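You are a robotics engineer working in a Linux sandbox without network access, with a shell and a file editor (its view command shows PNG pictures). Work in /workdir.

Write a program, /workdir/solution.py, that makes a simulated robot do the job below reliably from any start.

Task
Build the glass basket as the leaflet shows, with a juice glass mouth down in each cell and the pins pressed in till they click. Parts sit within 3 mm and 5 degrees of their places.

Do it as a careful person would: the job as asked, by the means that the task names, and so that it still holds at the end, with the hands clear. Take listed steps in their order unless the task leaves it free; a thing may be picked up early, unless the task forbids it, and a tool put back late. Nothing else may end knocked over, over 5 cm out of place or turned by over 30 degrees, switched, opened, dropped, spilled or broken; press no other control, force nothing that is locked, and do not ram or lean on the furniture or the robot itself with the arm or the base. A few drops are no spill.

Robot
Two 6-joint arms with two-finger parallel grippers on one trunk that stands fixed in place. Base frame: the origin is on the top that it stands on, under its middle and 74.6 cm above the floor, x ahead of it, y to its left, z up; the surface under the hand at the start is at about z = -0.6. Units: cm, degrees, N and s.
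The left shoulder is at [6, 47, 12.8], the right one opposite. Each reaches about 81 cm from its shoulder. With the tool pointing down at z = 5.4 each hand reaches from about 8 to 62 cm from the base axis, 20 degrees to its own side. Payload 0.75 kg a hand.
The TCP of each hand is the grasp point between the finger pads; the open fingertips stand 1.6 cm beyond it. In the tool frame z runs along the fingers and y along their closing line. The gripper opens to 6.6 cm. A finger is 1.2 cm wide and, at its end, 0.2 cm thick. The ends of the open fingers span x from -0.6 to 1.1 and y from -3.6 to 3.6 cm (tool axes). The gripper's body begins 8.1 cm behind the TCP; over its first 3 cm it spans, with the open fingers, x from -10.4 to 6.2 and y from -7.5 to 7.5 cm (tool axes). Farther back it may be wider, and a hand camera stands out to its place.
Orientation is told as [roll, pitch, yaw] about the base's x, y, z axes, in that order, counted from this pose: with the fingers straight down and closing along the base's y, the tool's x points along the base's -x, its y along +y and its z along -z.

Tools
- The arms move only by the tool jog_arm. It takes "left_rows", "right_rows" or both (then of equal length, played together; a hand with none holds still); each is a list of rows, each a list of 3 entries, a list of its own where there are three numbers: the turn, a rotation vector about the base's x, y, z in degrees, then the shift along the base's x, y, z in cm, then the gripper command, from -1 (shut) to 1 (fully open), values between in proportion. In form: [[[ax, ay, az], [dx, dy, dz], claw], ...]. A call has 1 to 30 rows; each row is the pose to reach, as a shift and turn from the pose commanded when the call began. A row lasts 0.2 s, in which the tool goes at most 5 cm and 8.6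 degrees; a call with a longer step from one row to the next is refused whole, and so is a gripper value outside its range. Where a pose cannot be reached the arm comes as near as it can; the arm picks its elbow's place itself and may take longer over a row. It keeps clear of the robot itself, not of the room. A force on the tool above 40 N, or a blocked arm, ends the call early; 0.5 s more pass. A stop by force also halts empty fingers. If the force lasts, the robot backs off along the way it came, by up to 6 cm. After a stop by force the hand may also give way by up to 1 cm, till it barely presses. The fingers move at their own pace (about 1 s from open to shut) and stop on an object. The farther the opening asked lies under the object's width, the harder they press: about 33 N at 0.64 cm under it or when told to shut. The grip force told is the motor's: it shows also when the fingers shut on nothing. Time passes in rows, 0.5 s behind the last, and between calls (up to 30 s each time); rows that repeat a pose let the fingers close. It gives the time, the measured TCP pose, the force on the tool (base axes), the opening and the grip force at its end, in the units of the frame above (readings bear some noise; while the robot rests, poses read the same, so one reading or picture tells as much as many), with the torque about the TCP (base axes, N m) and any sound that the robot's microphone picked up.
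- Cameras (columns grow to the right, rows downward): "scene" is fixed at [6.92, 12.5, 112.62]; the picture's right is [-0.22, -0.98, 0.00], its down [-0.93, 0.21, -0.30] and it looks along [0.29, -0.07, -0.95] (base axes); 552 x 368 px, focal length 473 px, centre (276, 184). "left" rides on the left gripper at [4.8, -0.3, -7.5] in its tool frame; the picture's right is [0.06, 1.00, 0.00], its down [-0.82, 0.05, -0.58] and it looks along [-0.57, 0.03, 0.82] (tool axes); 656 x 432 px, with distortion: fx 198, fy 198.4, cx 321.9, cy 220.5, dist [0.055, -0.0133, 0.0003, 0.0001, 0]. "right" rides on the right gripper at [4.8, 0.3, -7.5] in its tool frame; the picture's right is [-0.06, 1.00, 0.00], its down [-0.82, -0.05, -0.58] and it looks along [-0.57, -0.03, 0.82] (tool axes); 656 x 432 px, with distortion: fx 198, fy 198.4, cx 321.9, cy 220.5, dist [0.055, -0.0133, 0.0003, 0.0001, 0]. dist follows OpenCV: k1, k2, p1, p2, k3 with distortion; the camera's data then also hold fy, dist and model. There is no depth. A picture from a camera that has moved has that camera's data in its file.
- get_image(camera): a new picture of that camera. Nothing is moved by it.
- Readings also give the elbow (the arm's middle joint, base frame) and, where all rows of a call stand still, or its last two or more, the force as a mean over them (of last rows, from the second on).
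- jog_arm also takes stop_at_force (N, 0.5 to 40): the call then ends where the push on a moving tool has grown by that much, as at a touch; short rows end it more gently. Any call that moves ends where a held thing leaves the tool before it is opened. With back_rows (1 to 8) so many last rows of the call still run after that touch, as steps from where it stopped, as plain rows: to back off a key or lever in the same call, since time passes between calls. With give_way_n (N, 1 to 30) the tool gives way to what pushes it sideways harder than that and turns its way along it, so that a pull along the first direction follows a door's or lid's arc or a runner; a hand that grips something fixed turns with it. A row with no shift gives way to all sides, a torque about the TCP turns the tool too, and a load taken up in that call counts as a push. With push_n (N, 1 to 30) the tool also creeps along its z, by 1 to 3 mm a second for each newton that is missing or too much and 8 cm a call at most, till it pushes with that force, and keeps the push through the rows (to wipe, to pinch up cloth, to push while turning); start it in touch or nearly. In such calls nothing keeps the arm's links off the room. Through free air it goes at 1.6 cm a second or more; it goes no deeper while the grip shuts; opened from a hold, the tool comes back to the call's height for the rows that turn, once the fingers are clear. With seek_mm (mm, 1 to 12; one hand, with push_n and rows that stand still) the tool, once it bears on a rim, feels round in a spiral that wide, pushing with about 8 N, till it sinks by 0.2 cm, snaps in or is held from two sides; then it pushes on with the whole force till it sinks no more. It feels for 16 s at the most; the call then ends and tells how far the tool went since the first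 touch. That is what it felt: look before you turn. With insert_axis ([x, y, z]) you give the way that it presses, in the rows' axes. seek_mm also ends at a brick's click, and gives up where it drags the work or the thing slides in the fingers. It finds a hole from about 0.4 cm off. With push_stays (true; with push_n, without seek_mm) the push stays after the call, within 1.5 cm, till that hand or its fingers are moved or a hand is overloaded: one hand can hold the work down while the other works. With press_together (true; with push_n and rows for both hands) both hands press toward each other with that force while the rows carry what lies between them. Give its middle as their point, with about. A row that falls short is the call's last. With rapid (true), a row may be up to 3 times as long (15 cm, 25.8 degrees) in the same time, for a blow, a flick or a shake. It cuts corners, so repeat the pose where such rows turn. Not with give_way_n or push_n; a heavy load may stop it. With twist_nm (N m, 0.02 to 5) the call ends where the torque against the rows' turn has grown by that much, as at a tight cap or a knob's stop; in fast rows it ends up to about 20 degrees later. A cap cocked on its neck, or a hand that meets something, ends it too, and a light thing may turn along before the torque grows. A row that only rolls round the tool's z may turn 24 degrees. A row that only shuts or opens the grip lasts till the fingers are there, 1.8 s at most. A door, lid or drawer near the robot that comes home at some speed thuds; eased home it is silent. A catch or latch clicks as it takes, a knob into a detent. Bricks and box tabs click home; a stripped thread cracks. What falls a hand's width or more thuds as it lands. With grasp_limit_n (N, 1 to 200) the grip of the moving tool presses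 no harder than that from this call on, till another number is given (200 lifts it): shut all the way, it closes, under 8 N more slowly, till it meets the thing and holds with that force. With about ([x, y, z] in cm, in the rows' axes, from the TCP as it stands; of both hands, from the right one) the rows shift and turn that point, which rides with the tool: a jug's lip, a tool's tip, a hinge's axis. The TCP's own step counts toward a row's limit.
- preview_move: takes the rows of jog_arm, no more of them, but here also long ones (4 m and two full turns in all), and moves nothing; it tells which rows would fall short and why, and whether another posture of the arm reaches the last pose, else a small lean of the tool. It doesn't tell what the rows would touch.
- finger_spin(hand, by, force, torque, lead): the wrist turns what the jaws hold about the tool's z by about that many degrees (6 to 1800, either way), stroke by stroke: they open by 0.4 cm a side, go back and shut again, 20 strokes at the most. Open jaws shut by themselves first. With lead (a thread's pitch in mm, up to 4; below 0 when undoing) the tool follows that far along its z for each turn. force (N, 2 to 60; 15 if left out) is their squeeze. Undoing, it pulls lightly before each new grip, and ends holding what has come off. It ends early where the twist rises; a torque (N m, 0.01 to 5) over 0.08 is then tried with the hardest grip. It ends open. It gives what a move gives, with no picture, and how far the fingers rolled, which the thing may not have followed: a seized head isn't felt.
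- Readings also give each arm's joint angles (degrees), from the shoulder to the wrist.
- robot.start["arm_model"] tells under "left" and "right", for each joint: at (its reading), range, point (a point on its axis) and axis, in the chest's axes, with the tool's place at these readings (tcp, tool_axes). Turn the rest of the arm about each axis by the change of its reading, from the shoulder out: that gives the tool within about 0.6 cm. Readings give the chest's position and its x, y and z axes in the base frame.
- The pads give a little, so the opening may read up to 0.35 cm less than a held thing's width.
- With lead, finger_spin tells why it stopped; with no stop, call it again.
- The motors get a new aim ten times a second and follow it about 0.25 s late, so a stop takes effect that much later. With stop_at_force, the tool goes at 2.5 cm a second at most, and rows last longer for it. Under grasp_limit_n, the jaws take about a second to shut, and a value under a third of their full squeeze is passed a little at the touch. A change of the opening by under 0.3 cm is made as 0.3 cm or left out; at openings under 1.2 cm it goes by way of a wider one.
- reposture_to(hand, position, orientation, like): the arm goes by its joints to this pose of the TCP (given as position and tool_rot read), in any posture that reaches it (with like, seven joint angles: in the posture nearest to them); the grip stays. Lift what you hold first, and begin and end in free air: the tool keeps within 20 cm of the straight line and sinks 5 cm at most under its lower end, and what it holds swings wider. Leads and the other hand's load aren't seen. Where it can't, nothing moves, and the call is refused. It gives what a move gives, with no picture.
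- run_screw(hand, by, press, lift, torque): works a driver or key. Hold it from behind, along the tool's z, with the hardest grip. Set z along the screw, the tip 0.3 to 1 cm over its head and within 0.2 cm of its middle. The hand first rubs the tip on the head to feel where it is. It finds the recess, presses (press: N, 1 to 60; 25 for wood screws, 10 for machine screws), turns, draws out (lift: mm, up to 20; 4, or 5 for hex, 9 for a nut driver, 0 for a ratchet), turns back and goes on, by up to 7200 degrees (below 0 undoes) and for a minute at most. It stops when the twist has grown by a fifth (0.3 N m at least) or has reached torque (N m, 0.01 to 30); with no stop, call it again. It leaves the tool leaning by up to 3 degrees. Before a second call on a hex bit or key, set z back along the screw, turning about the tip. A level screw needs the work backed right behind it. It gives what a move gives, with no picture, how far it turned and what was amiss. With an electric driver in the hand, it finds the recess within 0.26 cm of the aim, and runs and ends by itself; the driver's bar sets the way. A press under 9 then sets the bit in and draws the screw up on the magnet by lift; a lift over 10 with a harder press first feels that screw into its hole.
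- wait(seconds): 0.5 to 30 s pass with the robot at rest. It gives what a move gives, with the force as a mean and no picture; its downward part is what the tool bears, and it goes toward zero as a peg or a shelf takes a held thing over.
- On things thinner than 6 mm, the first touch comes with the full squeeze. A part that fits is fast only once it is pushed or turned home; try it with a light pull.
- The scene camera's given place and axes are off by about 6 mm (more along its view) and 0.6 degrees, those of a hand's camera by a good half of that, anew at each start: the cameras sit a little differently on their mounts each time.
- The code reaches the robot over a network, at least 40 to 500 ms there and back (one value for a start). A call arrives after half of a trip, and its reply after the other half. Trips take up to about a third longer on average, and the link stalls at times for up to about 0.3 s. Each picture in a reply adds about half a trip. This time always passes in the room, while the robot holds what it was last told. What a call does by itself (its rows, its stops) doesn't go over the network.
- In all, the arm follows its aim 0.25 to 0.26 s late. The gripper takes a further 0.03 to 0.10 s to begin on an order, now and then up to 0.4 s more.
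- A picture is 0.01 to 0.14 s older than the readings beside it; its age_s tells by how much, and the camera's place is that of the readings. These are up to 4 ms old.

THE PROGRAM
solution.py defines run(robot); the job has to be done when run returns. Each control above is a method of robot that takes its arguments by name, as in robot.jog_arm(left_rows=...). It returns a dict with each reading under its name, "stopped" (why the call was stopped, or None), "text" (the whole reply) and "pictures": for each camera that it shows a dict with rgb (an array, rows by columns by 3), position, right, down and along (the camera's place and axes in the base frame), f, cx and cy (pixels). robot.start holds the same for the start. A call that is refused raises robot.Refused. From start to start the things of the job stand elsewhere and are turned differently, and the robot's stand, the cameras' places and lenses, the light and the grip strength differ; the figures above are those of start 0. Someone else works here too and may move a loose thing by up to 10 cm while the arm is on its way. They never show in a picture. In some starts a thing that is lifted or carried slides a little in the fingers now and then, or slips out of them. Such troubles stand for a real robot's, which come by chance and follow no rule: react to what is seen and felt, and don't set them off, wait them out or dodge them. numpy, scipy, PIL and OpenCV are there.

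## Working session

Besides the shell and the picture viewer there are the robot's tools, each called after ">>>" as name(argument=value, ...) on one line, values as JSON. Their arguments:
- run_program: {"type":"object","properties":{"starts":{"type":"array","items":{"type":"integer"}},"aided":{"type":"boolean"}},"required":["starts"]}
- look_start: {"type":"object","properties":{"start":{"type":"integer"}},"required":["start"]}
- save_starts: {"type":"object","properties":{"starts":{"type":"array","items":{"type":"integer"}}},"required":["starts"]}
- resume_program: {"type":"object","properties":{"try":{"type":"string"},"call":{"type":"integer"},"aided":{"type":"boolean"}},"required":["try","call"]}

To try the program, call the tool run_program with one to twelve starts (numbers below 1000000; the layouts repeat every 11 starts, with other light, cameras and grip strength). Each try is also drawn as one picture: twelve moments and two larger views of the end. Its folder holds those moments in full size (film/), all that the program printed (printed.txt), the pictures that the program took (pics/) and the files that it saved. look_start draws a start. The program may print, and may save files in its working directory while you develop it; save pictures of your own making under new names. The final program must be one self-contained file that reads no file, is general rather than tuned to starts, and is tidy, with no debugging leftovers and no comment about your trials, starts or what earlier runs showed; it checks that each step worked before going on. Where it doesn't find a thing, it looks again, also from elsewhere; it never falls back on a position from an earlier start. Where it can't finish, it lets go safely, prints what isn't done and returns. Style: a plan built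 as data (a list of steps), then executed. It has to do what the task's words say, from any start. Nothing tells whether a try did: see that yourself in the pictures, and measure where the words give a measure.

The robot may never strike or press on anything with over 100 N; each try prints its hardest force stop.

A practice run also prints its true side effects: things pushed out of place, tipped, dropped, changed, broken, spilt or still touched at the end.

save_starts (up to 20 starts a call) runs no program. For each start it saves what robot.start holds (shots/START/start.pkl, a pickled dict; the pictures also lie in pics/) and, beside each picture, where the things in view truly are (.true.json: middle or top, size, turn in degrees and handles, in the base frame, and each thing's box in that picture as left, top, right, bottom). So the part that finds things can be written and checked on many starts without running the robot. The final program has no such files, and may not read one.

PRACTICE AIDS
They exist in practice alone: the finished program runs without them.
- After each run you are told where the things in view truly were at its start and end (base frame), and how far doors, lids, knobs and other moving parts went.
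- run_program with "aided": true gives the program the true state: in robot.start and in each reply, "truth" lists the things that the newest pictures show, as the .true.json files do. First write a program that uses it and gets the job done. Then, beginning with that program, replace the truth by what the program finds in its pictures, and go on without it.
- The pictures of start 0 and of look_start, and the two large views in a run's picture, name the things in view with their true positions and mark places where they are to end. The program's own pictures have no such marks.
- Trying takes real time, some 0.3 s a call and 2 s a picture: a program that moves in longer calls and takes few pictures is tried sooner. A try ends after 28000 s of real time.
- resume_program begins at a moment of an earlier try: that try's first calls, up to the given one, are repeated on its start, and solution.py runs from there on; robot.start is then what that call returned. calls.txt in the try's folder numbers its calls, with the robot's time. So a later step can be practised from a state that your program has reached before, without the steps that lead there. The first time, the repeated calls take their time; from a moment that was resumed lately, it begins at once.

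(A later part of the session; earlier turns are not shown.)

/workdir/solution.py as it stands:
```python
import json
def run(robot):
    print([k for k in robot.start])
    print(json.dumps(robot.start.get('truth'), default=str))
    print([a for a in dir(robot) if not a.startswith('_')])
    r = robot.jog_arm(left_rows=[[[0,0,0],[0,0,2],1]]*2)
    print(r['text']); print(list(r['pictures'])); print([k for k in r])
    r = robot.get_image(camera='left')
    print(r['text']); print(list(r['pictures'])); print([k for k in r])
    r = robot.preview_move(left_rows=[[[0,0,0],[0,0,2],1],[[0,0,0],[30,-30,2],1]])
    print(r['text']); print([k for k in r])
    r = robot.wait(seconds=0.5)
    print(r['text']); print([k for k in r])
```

View /workdir/v/b.png

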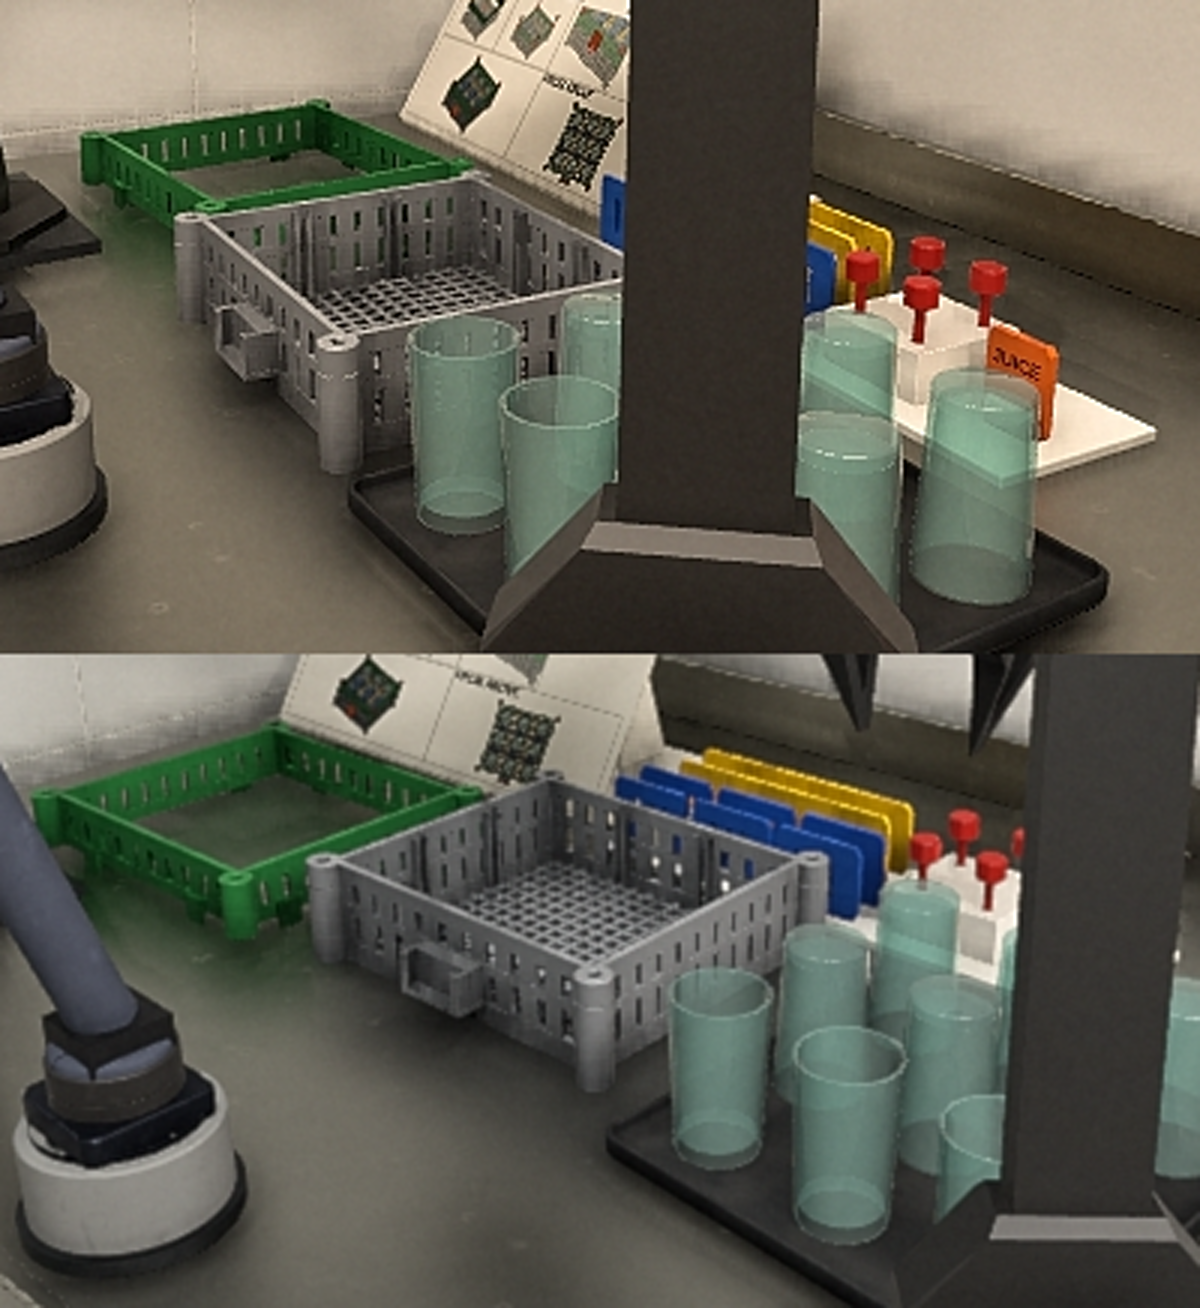

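```bash
cd /workdir; cat > dev/base0.py <<'E'
import math, pickle
import numpy as np, cv2
from scipy.spatial.transform import Rotation as Rot

DOWN = np.diag([-1.0, 1.0, -1.0])
def rv(v): return Rot.from_rotvec(np.radians(v)).as_matrix()
def logr(R): return np.degrees(Rot.from_matrix(R).as_rotvec())
def pose(R, p):
    T = np.eye(4); T[:3, :3] = R; T[:3, 3] = p; return T
def aim(heading, tilt, roll=0):
    return rv([0, 0, heading]) @ rv([0, -tilt, 0]) @ rv([0, 0, roll]) @ DOWN
SH = {'left': np.array([6, 47, 12.8]), 'right': np.array([6, -47, 12.8])}
def ik(hand, T):
    w = T[:3, 3] - 20 * T[:3, 2] - SH[hand]
    yaw = math.atan2(w[1], w[0]); d = np.linalg.norm(w)
    dd = min(d, 60.58)
    a = math.acos((30.59**2 + dd*dd - 900) / (2*30.59*dd)); b = math.acos((900 + dd*dd - 30.59**2) / (60*dd))
    e = math.atan2(math.hypot(w[0], w[1]), w[2])
    up, fore = e - a, e + b
    F = rv([0, 0, math.degrees(yaw)]) @ rv([0, math.degrees(fore), 0])
    ang = Rot.from_matrix(F.T @ T[:3, :3]).as_euler('ZYZ', degrees=True)
    return d, np.array([math.degrees(yaw), math.degrees(up) - 11.3, math.degrees(fore - up) + 11.3, *ang])

class Bot:
    def __init__(s, robot):
        s.r = robot; s.last = robot.start; s.shots = []
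    def T(s, h):
        return pose(Rot.from_euler('xyz', s.last[h + '_tool_rot'], degrees=True).as_matrix() @ DOWN, s.last[h + '_position'])
    def go(s, h, T, claw=1, step=4.0, turn=7.5, **kw):
        T0 = s.T(h); d = T[:3, 3] - T0[:3, 3]; w = logr(T[:3, :3] @ T0[:3, :3].T)
        n = max(1, math.ceil(np.linalg.norm(d) / step), math.ceil(np.linalg.norm(w) / turn))
        n = min(n, 30)
        rows = [[list(w * i / n), list(d * i / n), claw] for i in range(1, n + 1)]
        s.last = s.r.jog_arm(**{h + '_rows': rows}, **kw)
        T1 = s.T(h)
        print(h, 'to', T[:3, 3].round(2), 'err', (T1[:3, 3] - T[:3, 3]).round(2), logr(T1[:3, :3] @ T[:3, :3].T).round(1), 'F', s.last[h + '_ft_force'], s.last[h + '_joint angles'], ik(h, T1)[1].round(1), s.last['stopped'], [(k, v) for k, v in s.last.items() if 'reach' in k or 'sound' in k])
    def shot(s, h, name=''):
        p = s.r.get_image(camera=h)['pictures'][h]
        s.shots.append(dict(hand=h, name=name, pic=p, read={k: v for k, v in s.last.items() if k != 'pictures'}))
    def save(s):
        pickle.dump(s.shots, open('shots.pkl', 'wb'))
E
cat > dev/e1.py <<'E'
def run(robot):
    b = Bot(robot)
    n = np.array([-math.cos(.42), 0, math.sin(.42)]); u = np.array([math.sin(.42), 0, math.cos(.42)])
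    b.go('left', pose(aim(0, 30), [38, 25, 24]))
    for s, ys in [(27, [22, 32, 42, 50]), (18, [50, 42, 30]), (9, [27, 46])]:
        for y in ys:
            b.go('left', pose(aim(0, 66), np.array([54.5, y, 0]) + s * u + 6.5 * n))
            b.shot('left', 'leaf')
    b.go('left', pose(aim(0, 30), [38, 25, 24]))
    for p, R in [([38, 32, 24], aim(0, 0)), ([30, 30, 20], aim(-40, 0)), ([30, 5, 20], aim(-60, 10)), ([32, 5, 18], aim(-60, 10, 60)), ([30, 5, 18], aim(-60, 10, -120)),
                 ([36, 3, 13], aim(-60, 25, 0)), ([46, 5, 16], aim(-45, 35, 0)), ([50, 6, 14], aim(-45, 35, 45)), ([54, 10, 13], aim(-90, 45, 0)), ([54, 14, 12], aim(-90, 65, 0))]:
        print(ik('left', pose(R, p)))
        b.go('left', pose(R, p)); b.shot('left', 'L')
    b.go('left', pose(aim(-30, 20), [38, 30, 24]))
    for p, R in [([38, -28, 24], aim(0, 0)), ([30, -28, 22], aim(40, 0)), ([50, -22, 18], aim(30, 20)), ([54, -19, 13], aim(30, 25)), ([54, -24, 13], aim(80, 35)), ([54, -12, 15], aim(70, 45)),
                 ([30, -5, 18], aim(60, 15)), ([22, -3, 14], aim(60, 15, -60)), ([21, -4, 12], aim(90, 25))]:
        print(ik('right', pose(R, p)))
        b.go('right', pose(R, p)); b.shot('right', 'R')
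    b.shot('scene')
    b.save()
E
cat dev/base0.py dev/e1.py > solution.py; python3 -c "
exec(open('dev/base0.py').read())
import pickle
d=pickle.load(open('shots/0/start.pkl','rb'))
class R: start=d
b=Bot(R)
for h in SH: print(ik(h,b.T(h)), d[h+'_joint angles'])
for p, R in [([38, 32, 24], aim(0, 0)), ([30, 30, 20], aim(-40, 0)), ([30, 5, 20], aim(-60, 10)), ([32, 5, 18], aim(-60, 10, 60)), ([30, 5, 18], aim(-60, 10, -120)),
                 ([36, 3, 13], aim(-60, 25, 0)), ([46, 5, 16], aim(-45, 35, 0)), ([50, 6, 14], aim(-45, 35, 45)), ([54, 10, 13], aim(-90, 45, 0)), ([54, 14, 12], aim(-90, 65, 0))]: print(ik('left',pose(R,p)))
for p, R in [([38, -28, 24], aim(0, 0)), ([30, -28, 22], aim(40, 0)), ([50, -22, 18], aim(30, 20)), ([54, -19, 13], aim(30, 25)), ([54, -24, 13], aim(80, 35)), ([54, -12, 15], aim(70, 45)),
                 ([30, -5, 18], aim(60, 15)), ([22, -3, 14], aim(60, 15, -60)), ([21, -4, 12], aim(90, 25))]: print(ik('right',pose(R,p)))
"
```

```text
(np.float64(60.60086485100216), array([-5.64587675e+01,  4.85936117e+01,  1.33820623e+01,  9.48359439e-02,
        1.18329304e+02, -5.62137246e+01])) [56.5, 48.7, 0.0, 13.3, 0.0, 118.3, 56.2]
(np.float64(48.251684367890746), array([ 1.23529321e+01,  4.50519886e+00,  8.57356002e+01, -4.44807116e-03,
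        9.06811429e+01,  1.22513442e+01])) [12.4, 4.5, 0.0, 85.8, 0.0, 90.6, 12.2]
(np.float64(47.142761904665704), array([-2.51148349e+01, -1.20704969e+00,  8.91374812e+01,  1.59027734e-15,
        9.20695685e+01, -2.51148349e+01]))
(np.float64(40.060454315946046), array([-35.31121344, -12.04409917, 108.52742219,   0.        ,
        83.51667698,   4.68878656]))
(np.float64(52.33993538249984), array([-6.02748515e+01,  1.78518161e+01,  7.18026350e+01,  4.84129366e-02,
        8.03456650e+01, -2.78794987e-01]))
(np.float64(52.23924088744595), array([-58.10748486,  20.12579036,  72.17962547,  -0.33629319,
        77.7001342 , -58.0645753 ]))
(np.float64(51.34086301965796), array([-6.02748515e+01,  1.79652780e+01,  7.54544667e+01,  4.90669896e-02,
        7.65803728e+01,  1.19717937e+02]))
(np.float64(48.43101031256214), array([-54.90558837,  19.948522  ,  85.1729866 ,  -2.80798809,
        49.99914192,   6.42509694]))
(np.float64(50.485540089244715), array([-46.7415905 ,  22.67713432,  78.43918368,   1.44042464,
        43.90516676,  -2.46468662]))
(np.float64(51.75700938074861), array([-42.5023783 ,  27.85129243,  73.95662266,  -2.09111219,
        43.2367137 , -41.42988668]))
(np.float64(55.06522330921216), array([-25.46404711,  39.20006842,  60.61773189, -44.70995783,
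        65.15675034,  78.62412472]))
(np.float64(50.83099385941534), array([-17.21673229,  37.42935975,  77.24813791, -72.55608602,
        65.15255657, 106.96174847]))
(np.float64(48.563772505850494), array([ 3.06997226e+01,  2.41415508e+00,  8.47540836e+01, -3.18055468e-15,
        9.28317613e+01,  3.06997226e+01]))
(np.float64(42.30413691354546), array([ 3.83674854e+01, -1.00967515e+01,  1.02739510e+02, -2.48480834e-15,
        8.73572411e+01, -1.63251462e+00]))
(np.float64(49.9116948205812), array([29.54262905, 15.81239955, 80.37753445,  0.17432461, 63.81075774,
       -0.50672533]))
(np.float64(50.55598665085888), array([30.30243903, 24.36631341, 78.19782311, -0.16124604, 52.43627886,
        0.37240605]))
(np.float64(50.2860490692168), array([ 14.27130004,  25.91068664,  79.11855458,  35.61317446,
        63.88820397, -78.66626888]))
(np.float64(51.00465879031207), array([ 26.70207585,  27.69931079,  76.64212295,  41.01265456,
        47.64336773, -64.04296804]))
(np.float64(49.67049156096942), array([ 6.02856898e+01,  1.45716704e+01,  8.11781711e+01, -7.90703941e-02,
        6.92503547e+01,  3.03968817e-01]))
(np.float64(46.502571299607986), array([71.25318012, 13.11066641, 91.04544912, -3.30542714, 61.15995079,
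       72.47482661]))
(np.float64(41.45762584399671), array([ 66.53032786,   7.76341571, 104.9552913 ,  13.78019088,
        44.95996428, -31.32509676]))
```

>>> run_program(starts=[0])

```text
start 0: the program ran to its end; ended at 56 s after 60 calls; force stops 0; side effects: none; picture: runs/004_start0/film.png
truly, at the start (base frame, cm): 
truly, at the end (base frame, cm): 
85.6, -0.3, 92.6, 30.9] [31.2  3.1 85.6 -0.3 92.7 31. ] None []
(np.float64(42.30413691354546), array([ 3.83674854e+01, -1.00967515e+01,  1.02739510e+02, -2.48480834e-15,
        8.73572411e+01, -1.63251462e+00]))
right to [ 30. -28.  22.] err [ 0.43 -0.16  0.82] [ 1.3  0.3 -0.7] F [5.2, 2.4, 3.3] [36.8, -9.9, 0.0, 101.1, 1.3, 88.4, -2.6] [ 36.8 -10.1 101.1   1.2  88.4  -2.5] None []
(np.float64(49.9116948205812), array([29.54262905, 15.81239955, 80.37753445,  0.17432461, 63.81075774,
       -0.50672533]))
right to [ 50. -22.  18.] err [-0.61 -0.1  -0.14] [-0.3  0.3  0.8] F [-4.7, -4.2, -1.4] [29.7, 15.0, 0.0, 81.9, 0.3, 63.6, -1.1] [29.7 14.9 81.8  0.3 63.6 -1.1] None []
(np.float64(50.55598665085888), array([30.30243903, 24.36631341, 78.19782311, -0.16124604, 52.43627886,
        0.37240605]))
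right to [ 54. -19.  13.] err [ 0.   -0.23 -0.08] [ 0.  -0.  -0.4] F [-5.8, -3.9, -0.8] [30.1, 24.3, 0.0, 78.6, -0.3, 52.2, 0.6] [30.1 24.2 78.7 -0.3 52.2  0.7] None []
(np.float64(50.2860490692168), array([ 14.27130004,  25.91068664,  79.11855458,  35.61317446,
        63.88820397, -78.66626888]))
right to [ 54. -24.  13.] err [ 0.08  0.3  -0.02] [ 0.9  0.6 -0.3] F [-7.3, -2.3, -0.9] [14.3, 26.4, 0.0, 78.7, 36.6, 64.0, -78.5] [ 14.3  26.4  78.7  36.6  64.1 -78.5] None []
(np.float64(51.00465879031207), array([ 26.70207585,  27.69931079,  76.64212295,  41.01265456,
        47.64336773, -64.04296804]))
right to [ 54. -12.  15.] err [-0.16  0.14  0.03] [-0.3  0.3  0.7] F [-5.7, -2.9, 0.1] [26.9, 28.0, 0.0, 76.0, 40.6, 48.5, -64.0] [ 26.8  27.9  76.   40.6  48.6 -63.9] None []
(np.float64(49.67049156096942), array([ 6.02856898e+01,  1.45716704e+01,  8.11781711e+01, -7.90703941e-02,
        6.92503547e+01,  3.03968817e-01]))
right to [30. -5. 18.] err [ 0.21 -0.16 -1.05] [-1.3 -0.5  0.4] F [-0.3, -0.3, -3.3] [60.3, 15.4, 0.0, 81.9, -1.0, 68.6, 0.0] [60.4 15.3 82.  -1.1 68.6  0.1] None []
(np.float64(46.502571299607986), array([71.25318012, 13.11066641, 91.04544912, -3.30542714, 61.15995079,
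       72.47482661]))
right to [22. -3. 14.] err [0.27 0.13 0.52] [-1.8 -1.2 -0.7] F [3.5, 8.2, 0.2] [71.8, 14.2, 0.0, 88.4, -5.4, 64.1, 74.0] [71.8 14.1 88.5 -5.4 64.1 74.1] None []
(np.float64(41.45762584399671), array([ 66.53032786,   7.76341571, 104.9552913 ,  13.78019088,
        44.95996428, -31.32509676]))
right to [21. -4. 12.] err [-0.16 -0.07  0.29] [-0.5  2.1  0.7] F [1.6, 4.7, -0.3] [65.8, 8.2, 0.0, 103.7, 16.1, 47.5, -33.2] [ 65.8   8.1 103.8  16.1  47.5 -33.2] None []
```

```bash
cd /workdir; ls runs/004_start0 runs/004_start0/pics | grep -v json | tr '\n' ' '; grep '^left' runs/004_start0/printed.txt | cut -c1-110; cat > dev/tile.py <<'E'
import sys, cv2, numpy as np, glob
def tile(ims, cols, out):
    h=max(i.shape[0] for i in ims); w=max(i.shape[1] for i in ims)
    ims=[cv2.copyMakeBorder(i,0,h-i.shape[0],0,w-i.shape[1],cv2.BORDER_CONSTANT) for i in ims]
    while len(ims)%cols: ims.append(ims[0]*0)
    cv2.imwrite(out,np.vstack([np.hstack(ims[i:i+cols]) for i in range(0,len(ims),cols)]))
if __name__=='__main__':
    run,out,cols,scale,rot=sys.argv[1:6]
    ims=[]
    for n in sys.argv[6:]:
        f=glob.glob(f'runs/{run}*/pics/{int(n):03d}_*.png')[0]
        im=cv2.imread(f)
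        if rot=='r': im=im[::-1,::-1].copy()
        im=cv2.resize(im,None,fx=float(scale),fy=float(scale),interpolation=cv2.INTER_CUBIC if float(scale)>1 else cv2.INTER_AREA)
        cv2.putText(im,n,(3,18),0,.6,(0,0,255),2); ims.append(im)
    tile(ims,int(cols),f'v/{out}.png')
E
python3 dev/tile.py 004 a 3 1 r 3 5 7 9 11 13 15 17 19
```

```text
runs/004_start0: calls.txt film film.png pics printed.txt shots.pkl solution.py  runs/004_start0/pics: 000_left.png 000_right.png 000_scene.png 003_left.png 006_left.png 008_left.png 010_left.png 013_left.png 015_left.png 017_left.png 019_left.png 022_left.png 025_left.png 027_left.png 030_left.png 032_left.png 035_left.png 037_left.png 039_left.png 041_left.png 044_left.png 046_left.png 049_right.png 052_right.png 054_right.png 056_right.png 059_right.png 061_right.png 063_right.png 066_right.png 068_right.png 069_scene.png left to [38. 25. 24.] err [-0.14 -0.06  0.06] [ 0.   0.4 -0.3] F [3.1, -3.9, 1.7] [45.0, -9.0, 0.0, 102.7, -22
left to [59.57 22.   27.3 ] err [-0.17  0.19 -0.03] [-0.2  0.3 -0.8] F [-5.6, 2.9, -0.6] [34.9, 14.5, 0.0, 84.
left to [59.57 32.   27.3 ] err [ 0.62 -0.07 -0.64] [-0.  -0.   0.4] F [6.4, -2.6, -0.1] [22.9, 7.6, 0.0, 95.8
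left to [59.57 42.   27.3 ] err [-0.06  0.35  0.06] [ 0.4  0.1 -0.3] F [6.1, -2.5, 0.4] [7.5, 0.9, 0.0, 102.9,
left to [59.57 50.   27.3 ] err [-0.04 -0.25  0.03] [-0.4  0.1 -0.3] F [0.7, -0.4, -2.2] [-4.7, 0.7, 0.0, 103.
left to [55.9  50.   19.09] err [0.02 0.14 0.58] [ 0.2 -0.3  0.1] F [2.3, 0.5, -0.7] [-5.5, -0.2, 0.0, 120.4, 
left to [55.9  42.   19.09] err [0.05 4.68 0.38] [-1.8 -0.6  0.1] F [2.6, 0.5, -0.6] [0.2, -0.2, 0.0, 121.1, 1
left to [55.9  30.   19.09] err [-0.06 16.3   0.21] [-1.9 -0.2 -0.3] F [4.0, 1.7, -0.7] [0.6, -0.2, 0.0, 121.1
left to [52.23 27.   10.87] err [ 3.5  19.06  8.24] [-2.   0.  -0.5] F [3.2, 0.4, -0.5] [0.9, -0.2, 0.0, 121.5
left to [52.23 46.   10.87] err [0.73 0.12 2.62] [-2.2 -0.6 -1.2] F [0.8, 0.8, 2.5] [0.3, 2.6, 0.0, 132.1, 175
left to [38. 25. 24.] err [ 14.47  20.71 -10.97] [ -2.5 -34.8  -1.1] F [5.6, 1.2, -2.5] [0.9, 2.0, 0.0, 132.5,
left to [38. 32. 24.] err [ 13.5   13.36 -10.92] [ -2.6 -61.3  -0.7] F [0.3, 0.7, -4.0] [1.6, -0.3, 0.0, 132.5
left to [30. 30. 20.] err [19.19 13.61 -6.09] [-20.7 -51.9  30.5] F [1.0, 1.5, -3.6] [4.1, -5.8, 0.0, 132.5, 1
left to [30.  5. 20.] err [19.03 38.09 -5.82] [-24.3 -39.9  49.5] F [2.9, 2.0, -3.2] [4.9, -6.4, 0.0, 132.5, 1
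left to [32.  5. 18.] err [0.58 1.7  0.36] [ 2.1 -4.7  0.1] F [-4.3, 5.2, -2.1] [58.5, 17.3, 0.0, 76.1, 175.1,
left to [30.  5. 18.] err [ 1.92  0.88 -0.02] [-15.5  15.2 122.7] F [1.3, -1.0, 1.3] [59.6, 17.4, 0.0, 76.8, 1
left to [36.  3. 13.] err [-3.76  2.28  4.19] [10.7  3.1  5.4] F [1.2, -3.8, 3.1] [59.5, 17.3, 0.0, 78.7, 175.
left to [46.  5. 16.] err [-0.31  0.16  0.14] [ 0.9 -1.1  0.8] F [-2.5, 1.1, 1.3] [47.6, 22.1, 0.0, 79.2, 175.
left to [50.  6. 14.] err [-4.29 -0.86  2.09] [ 19.5 -18.9 -36.1] F [-2.3, 3.6, 0.8] [47.6, 22.1, 0.0, 79.2, 1
left to [54. 10. 13.] err [-8.23 -4.87  2.96] [ 9.8  2.5 45.7] F [-2.4, 2.1, 0.1] [47.6, 22.3, 0.0, 79.2, 175.
left to [54. 14. 12.] err [-8.09 -8.97  4.06] [28.3 10.1 45.1] F [1.4, -0.9, 2.3] [47.6, 22.3, 0.0, 79.3, 175.
left to [38. 30. 24.] err [ 2.56 -8.61 -2.8 ] [-0.8 -5.5 -4.1] F [4.9, -4.1, 1.1] [38.3, -2.1, 0.0, 99.3, 175.Traceback (most recent call last):
  File "/workdir/dev/tile.py", line 11, in <module>
    f=glob.glob(f'runs/{run}*/pics/{int(n):03d}_*.png')[0]
      ~~~~~~~~~~~~~~~~~~~~~~~~~~~~~~~~~~~~~~~~~~~~~~~~~^^^
IndexError: list index out of range
```

View /workdir/v/a.png

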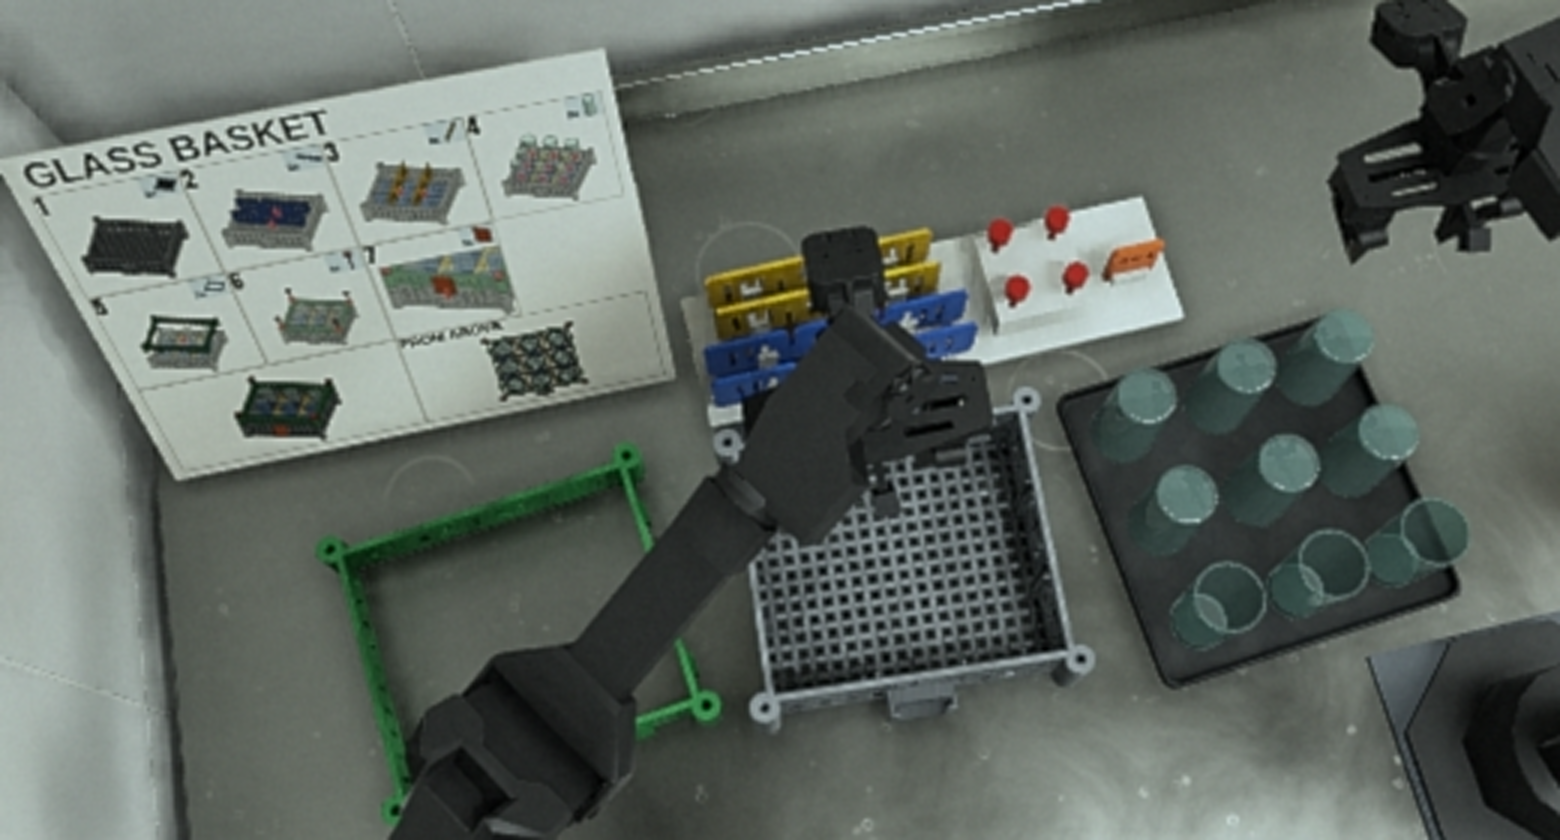

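```bash
cd /workdir; python3 dev/tile.py 004 a 3 1 r 3 6 8 10 13 22; cat runs/004_start0/calls.txt | head -8;  grep '^left' runs/004_start0/printed.txt | sed -n 5,8p | cut -c80-400
```

```text
1 2.2 s jog_arm
2 4.2 s jog_arm
3 4.4 s get_image
4 5.8 s jog_arm
5 6.0 s get_image
6 7.4 s jog_arm
7 7.5 s get_image
8 8.9 s jog_arm
.4, -2.2] [-4.7, 0.7, 0.0, 103.3, 24.9, 11.3, -26.2] [  4.7   0.5 103.4 -25.1  11.3  26.4] None []
-0.7] [-5.5, -0.2, 0.0, 120.4, 143.0, 8.1, -145.7] [   5.5   -0.3  120.6 -143.2    8.1  145.8] None []
-0.6] [0.2, -0.2, 0.0, 121.1, 176.2, 7.4, -174.6] [  -0.2   -0.3  121.2 -176.3    7.5  174.7] None [('left hand out of reach, approached as far as the arm can', 'row 2 (row 2: joint 4, 6 at its end (1 is at the shoulder); short by 2.0 cm and 1.0 degrees)')]
7, -0.7] [0.6, -0.2, 0.0, 121.1, 176.4, 7.1, -174.5] [  -0.6   -0.3  121.3 -176.     7.2  174.2] None [('left hand out of reach, approached as far as the arm can', 'row 1 (row 1: joint 4, 6 at its end (1 is at the shoulder); short by 2.9 cm and 1.0 degrees)')]
```

View /workdir/v/a.png

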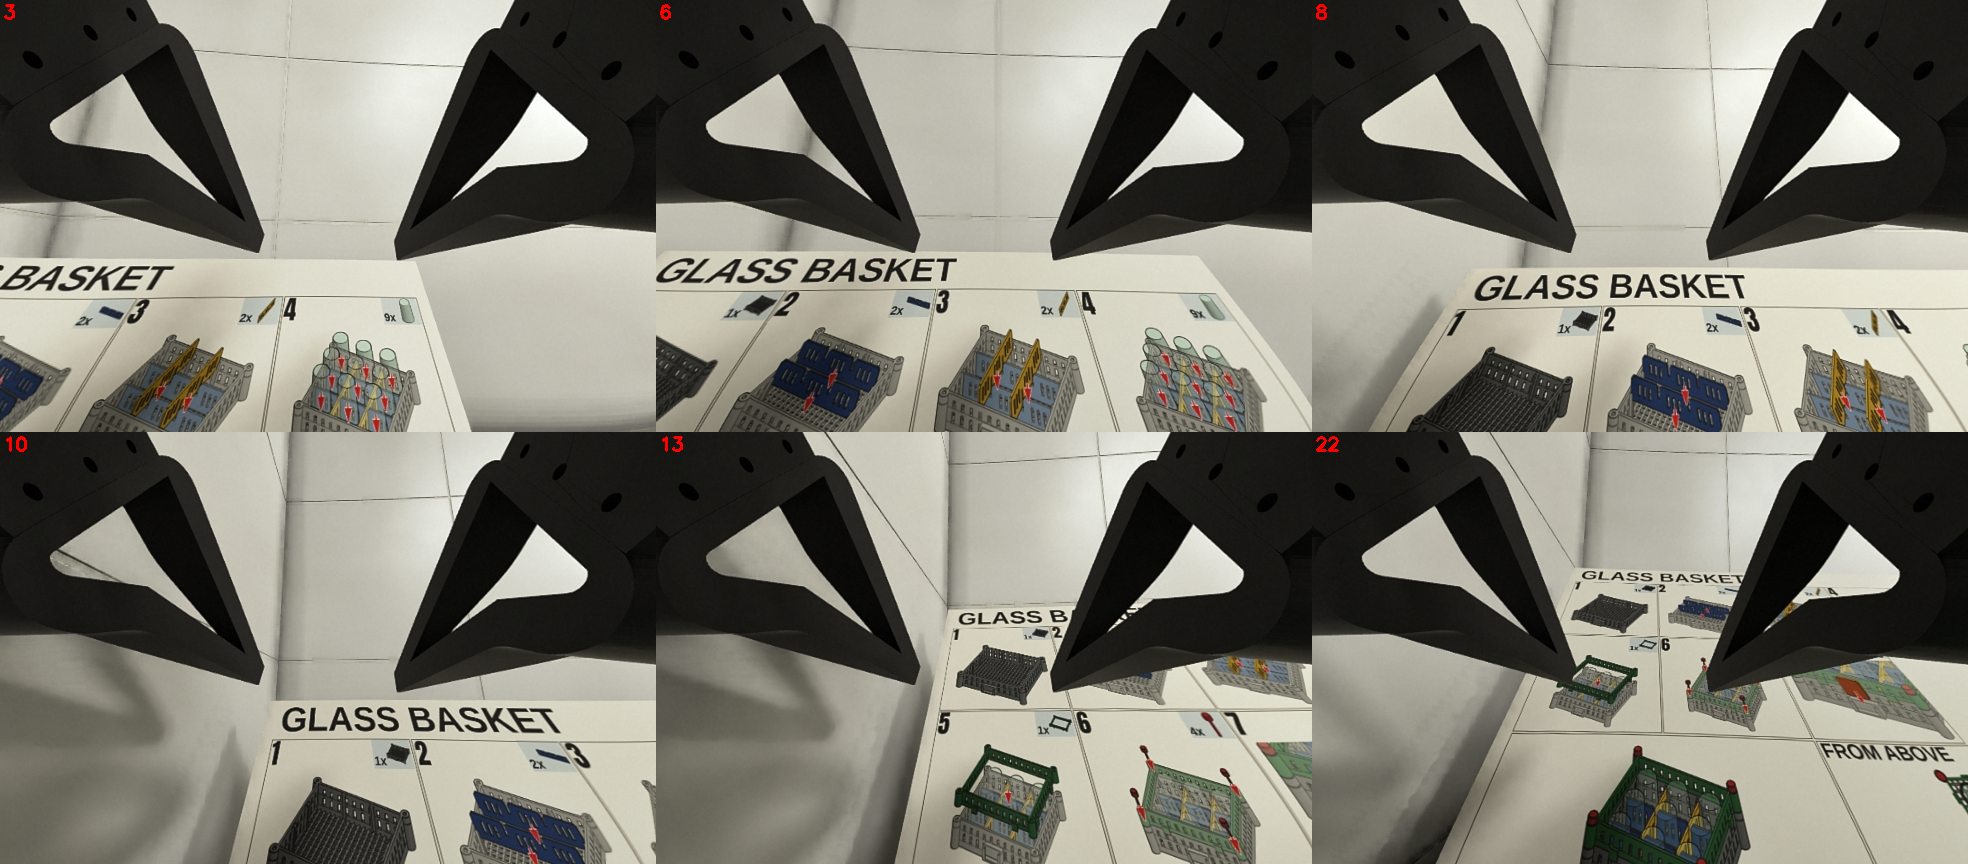

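```bash
cd /workdir; python3 dev/tile.py 004 a 3 1 r 49 52 54 56 59 61 63 66 68
```

```text
(no output)
```

View /workdir/v/a.png

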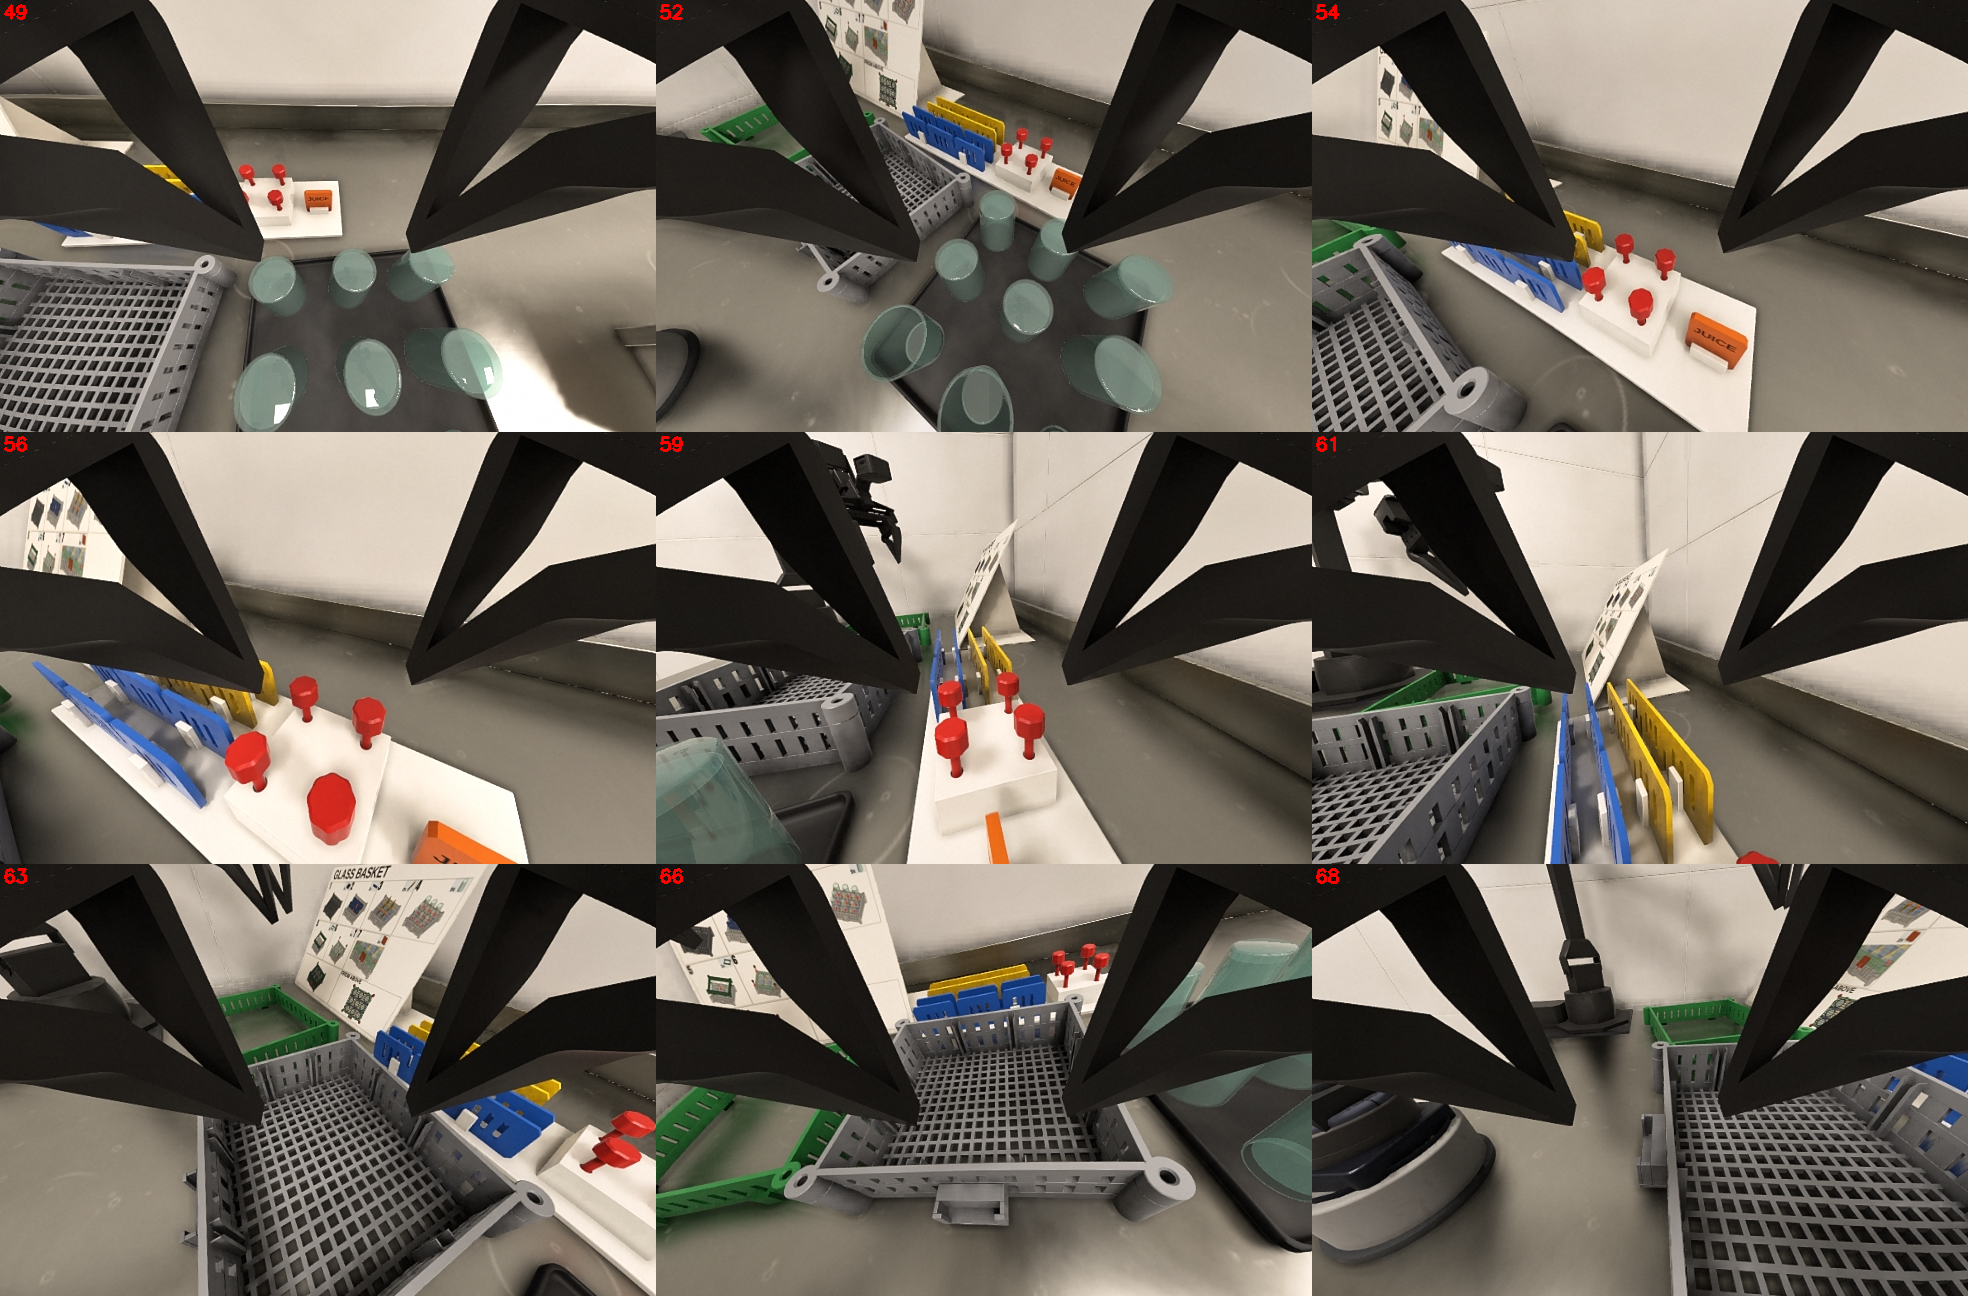

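```bash
cd /workdir; python3 - <<'E'
s=open('dev/base0.py').read()
s=s[:s.index('class Bot')]+'''
def fk(hand, q):
    Y = rv([0, 0, q[0]])
    F = Y @ rv([0, q[1] + q[2], 0])
    R = F @ Rot.from_euler('ZYZ', q[3:], degrees=True).as_matrix()
    return pose(R, SH[hand] + 30.59 * (Y @ rv([0, q[1] + 11.3, 0]))[:, 2] + 30 * F[:, 2] + 20 * R[:, 2])
class Bot:
    def __init__(s, robot):
        s.r = robot; s.last = robot.start; s.shots = []; s.log = []
        s.cmd = {h: s.T(h) for h in SH}; s.claw = {h: 1 for h in SH}
    def T(s, h):
        return pose(Rot.from_euler('xyz', s.last[h + '_tool_rot'], degrees=True).as_matrix() @ DOWN, s.last[h + '_position'])
    def go(s, h, T, claw=None, line=False, step=4.0, turn=7.5, hold=0, **kw):
        if claw is not None: s.claw[h] = claw
        T0 = s.cmd[h]; q0 = ik(h, T0)[1]; q1 = ik(h, T)[1]
        w = logr(T[:3, :3] @ T0[:3, :3].T)
        n = 1
        while True:
            P = [pose(rv(w * i / n) @ T0[:3, :3], T0[:3, 3] + (T[:3, 3] - T0[:3, 3]) * i / n) if line else fk(h, q0 + (q1 - q0) * i / n) for i in range(n + 1)]
            if all(np.linalg.norm(a[:3, 3] - b[:3, 3]) <= step and np.linalg.norm(logr(a[:3, :3] @ b[:3, :3].T)) <= turn for a, b in zip(P, P[1:])): break
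            n += 1
        P = P[1:] + [P[-1]] * hold
        while P:
            part, P = P[:30], P[30:]
            C = s.cmd[h]
            rows = [[list(logr(A[:3, :3] @ C[:3, :3].T)), list(A[:3, 3] - C[:3, 3]), s.claw[h]] for A in part]
            s.last = s.r.jog_arm(**{h + '_rows': rows}, **kw)
            s.cmd[h] = part[-1]
            if s.last['stopped']: break
        T1 = s.T(h)
        s.log.append((h, s.cmd[h], T1, {k: v for k, v in s.last.items() if k != 'pictures'}))
        print(h[0], T[:3, 3].round(2), 'err', (T1[:3, 3] - T[:3, 3]).round(2), 'dq', (q1 - q0).round(1), 'qerr', (ik(h, T1)[1] - q1).round(2), 'F', s.last[h + '_ft_force'], s.last[h + '_finger_gap'], s.last['stopped'] or '', [(k, v) for k, v in s.last.items() if 'reach' in k or 'sound' in k] or '')
    def shot(s, h, name=''):
        p = s.r.get_image(camera=h)['pictures'][h]
        s.shots.append(dict(hand=h, name=name, pic=p, read={k: v for k, v in s.last.items() if k != 'pictures'}))
    def save(s):
        pickle.dump(s.shots, open('shots.pkl', 'wb')); pickle.dump(s.log, open('log.pkl', 'wb'))
np.set_printoptions(suppress=True, linewidth=200)
'''
open('dev/base0.py','w').write(s)
E
cat > dev/e2.py <<'E'
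n = np.array([-math.cos(.42), 0, math.sin(.42)]); u = np.array([math.sin(.42), 0, math.cos(.42)])
L = [(np.array([54.5, 31, 0]) + 16 * u + 4 * n, aim(0, 45)), (np.array([54.5, 27, 0]) + 7 * u + 4 * n, aim(0, 35)),
     ([40, 32, 20], aim(0, 0)), ([36, 28, 20], aim(-40, -15)), ([26, 32, 8], aim(0, 10)), ([36, 19, 9], aim(-80, 10)), ([44, 30, 6], aim(0, 20)),
     ([36, -2, 20], aim(-60, 5)), ([34, 3, 18], aim(-60, 5, 60)), ([30, 5, 18], aim(-60, 5, -120)), ([32, 7, 16], aim(-60, 5, 150)),
     ([36, -6, 11], aim(-90, 15, 0)), ([30, -9, 10], aim(-90, 15, 0)), ([42, 3, 10], aim(0, 0, 0)), ([45, 11, 10], aim(0, 0, 0)), ([22, 2, 9], aim(0, 0, 0)), ([17, 2, 6], aim(0, 30, 0)), ([21, 1, 9], aim(-90, 0, 0)),
     ([46, 5, 16], aim(-45, 25, 0)), ([52, 4, 13], aim(-45, 25, 45)), ([54, 3, 13], aim(-45, 30, -45)), ([54, 10, 10], aim(-80, 35, 0)), ([58, 8, 10], aim(-30, 25, 0))]
Rr = [([38, -28, 24], aim(0, -15)), ([34, -25, 22], aim(70, -15)), ([30, -28, 22], aim(160, -10)), ([22, -30, 14], aim(0, 10)), ([46, -21, 13], aim(0, 30)), ([56, -21, 10], aim(0, 10)), ([56, -17, 12], aim(90, 0)), ([56, -6, 12], aim(40, 30, 20)), ([52, -6, 12], aim(40, 30, -40)),
      ([33, -3, 18], aim(60, 3)), ([24, -10, 10], aim(60, 0))]
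def run(robot):
    b = Bot(robot)
    b.go('left', pose(aim(0, 20), [40, 25, 22]))
    for p, R in L:
        b.go('left', pose(R, p)); b.shot('left', 'L')
    A = pose(aim(-30, 10), [36, 25, 22])
    b.go('left', A)
    for p, R in Rr:
        b.go('right', pose(R, p)); b.shot('right', 'R')
    B = pose(aim(30, 10), [50, -45, 16])
    b.go('right', pose(aim(60, 10), [30, -20, 22]))
    b.go('right', B)
    b.shot('scene')
    for c in (1, 0, -0.8, -1):
        b.go('right', B, claw=c, hold=3); b.shot('right', 'claw')
        b.go('left', A, claw=c, hold=3); b.shot('left', 'claw')
    A = pose(aim(-60, 20), [34, 2, 18])
    b.go('left', A)
    for ax in range(3):
        for d in [.2, .2, .2, .2, -.2, -.2, -.2, -.2, -.2, -.2]:
            A = A.copy(); A[ax, 3] += d
            b.go('left', A)
    b.go('left', A, hold=10)
    b.save()
E
cat dev/base0.py dev/e2.py > solution.py; python3 -c "
exec(open('solution.py').read())
for p,R in L: d,q=ik('left',pose(R,p)); print(round(d,1),q.round())
for p,R in Rr: d,q=ik('right',pose(R,p)); print(round(d,1),q.round())
"
```

```text
44.2 [-23.  13.  98.  32.  31. -45.]
43.0 [-29.  19. 101.  31.  33. -51.]
46.1 [-24.   2.  92.   0.  85. -24.]
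48.5 [-33.   9.  85.   2. 101.   7.]
26.8 [-42. -18. 139.   9.  52. -47.]
41.5 [-40.  10. 105.  -8.  58.  44.]
37.5 [-29.   9. 115.  15.  39. -39.]
62.0 [-58.  52.  13.  -0. 110.   1.]
56.3 [-57.  31.  55.  -0.  90. -57.]
53.0 [-60.  22.  69.   0.  84. 120.]
51.5 [ -57.   20.   75.   -0.   79. -147.]
59.1 [-58.  49.  37.  -8.  82.  32.]
58.6 [-65.  48.  41.  -6.  78.  26.]
59.4 [-51.  51.  34.   0.  95. -51.]
55.8 [-43.  38.  57.   0.  85. -43.]
50.4 [-70.  27.  79.   0.  75. -70.]
46.2 [ -89.   26.   92.   33.   66. -104.]
51.0 [-72.  28.  77.   0.  76.  18.]
53.9 [-47.  29.  65.   1.  61.  -2.]
57.5 [-43.  42.  48.  -1.  65. -43.]
57.8 [-42.  44.  46.  -2.  60.  48.]
54.4 [-29.  38.  63. -31.  58.  63.]
58.7 [-38.  49.  40.   4.  66.  -9.]
51.7 [ 27.  11.  74.   7. 108.  28.]
49.2 [ 42.   8.  83.  -7. 103. -29.]
40.9 [  44.  -13.  106.   -9.   83. -115.]
29.7 [ 54. -26. 133.  -9.  67.  57.]
43.4 [ 41.  11. 100. -26.  48.  55.]
55.9 [29. 39. 57. -5. 76. 30.]
61.4 [ 31.  59.  13.  -0. 107. -59.]
57.1 [ 39.  43.  50.   0.  57. -21.]
54.2 [42. 35. 64. -1. 51. 43.]
56.5 [58. 31. 54.  0. 92. -2.]
44.6 [64. 14. 97.  0. 70.  4.]
```

```bash
cd /workdir; sed -i 's/(\[36, -2, 20\], aim(-60, 5))/([35, -1, 19], aim(-60, 8))/; s/(\[56, -17, 12\], aim(90, 0))/([56, -17, 12], aim(30, 12, 60))/' dev/e2.py; cat dev/base0.py dev/e2.py > solution.py
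```

```text
(no output)
```

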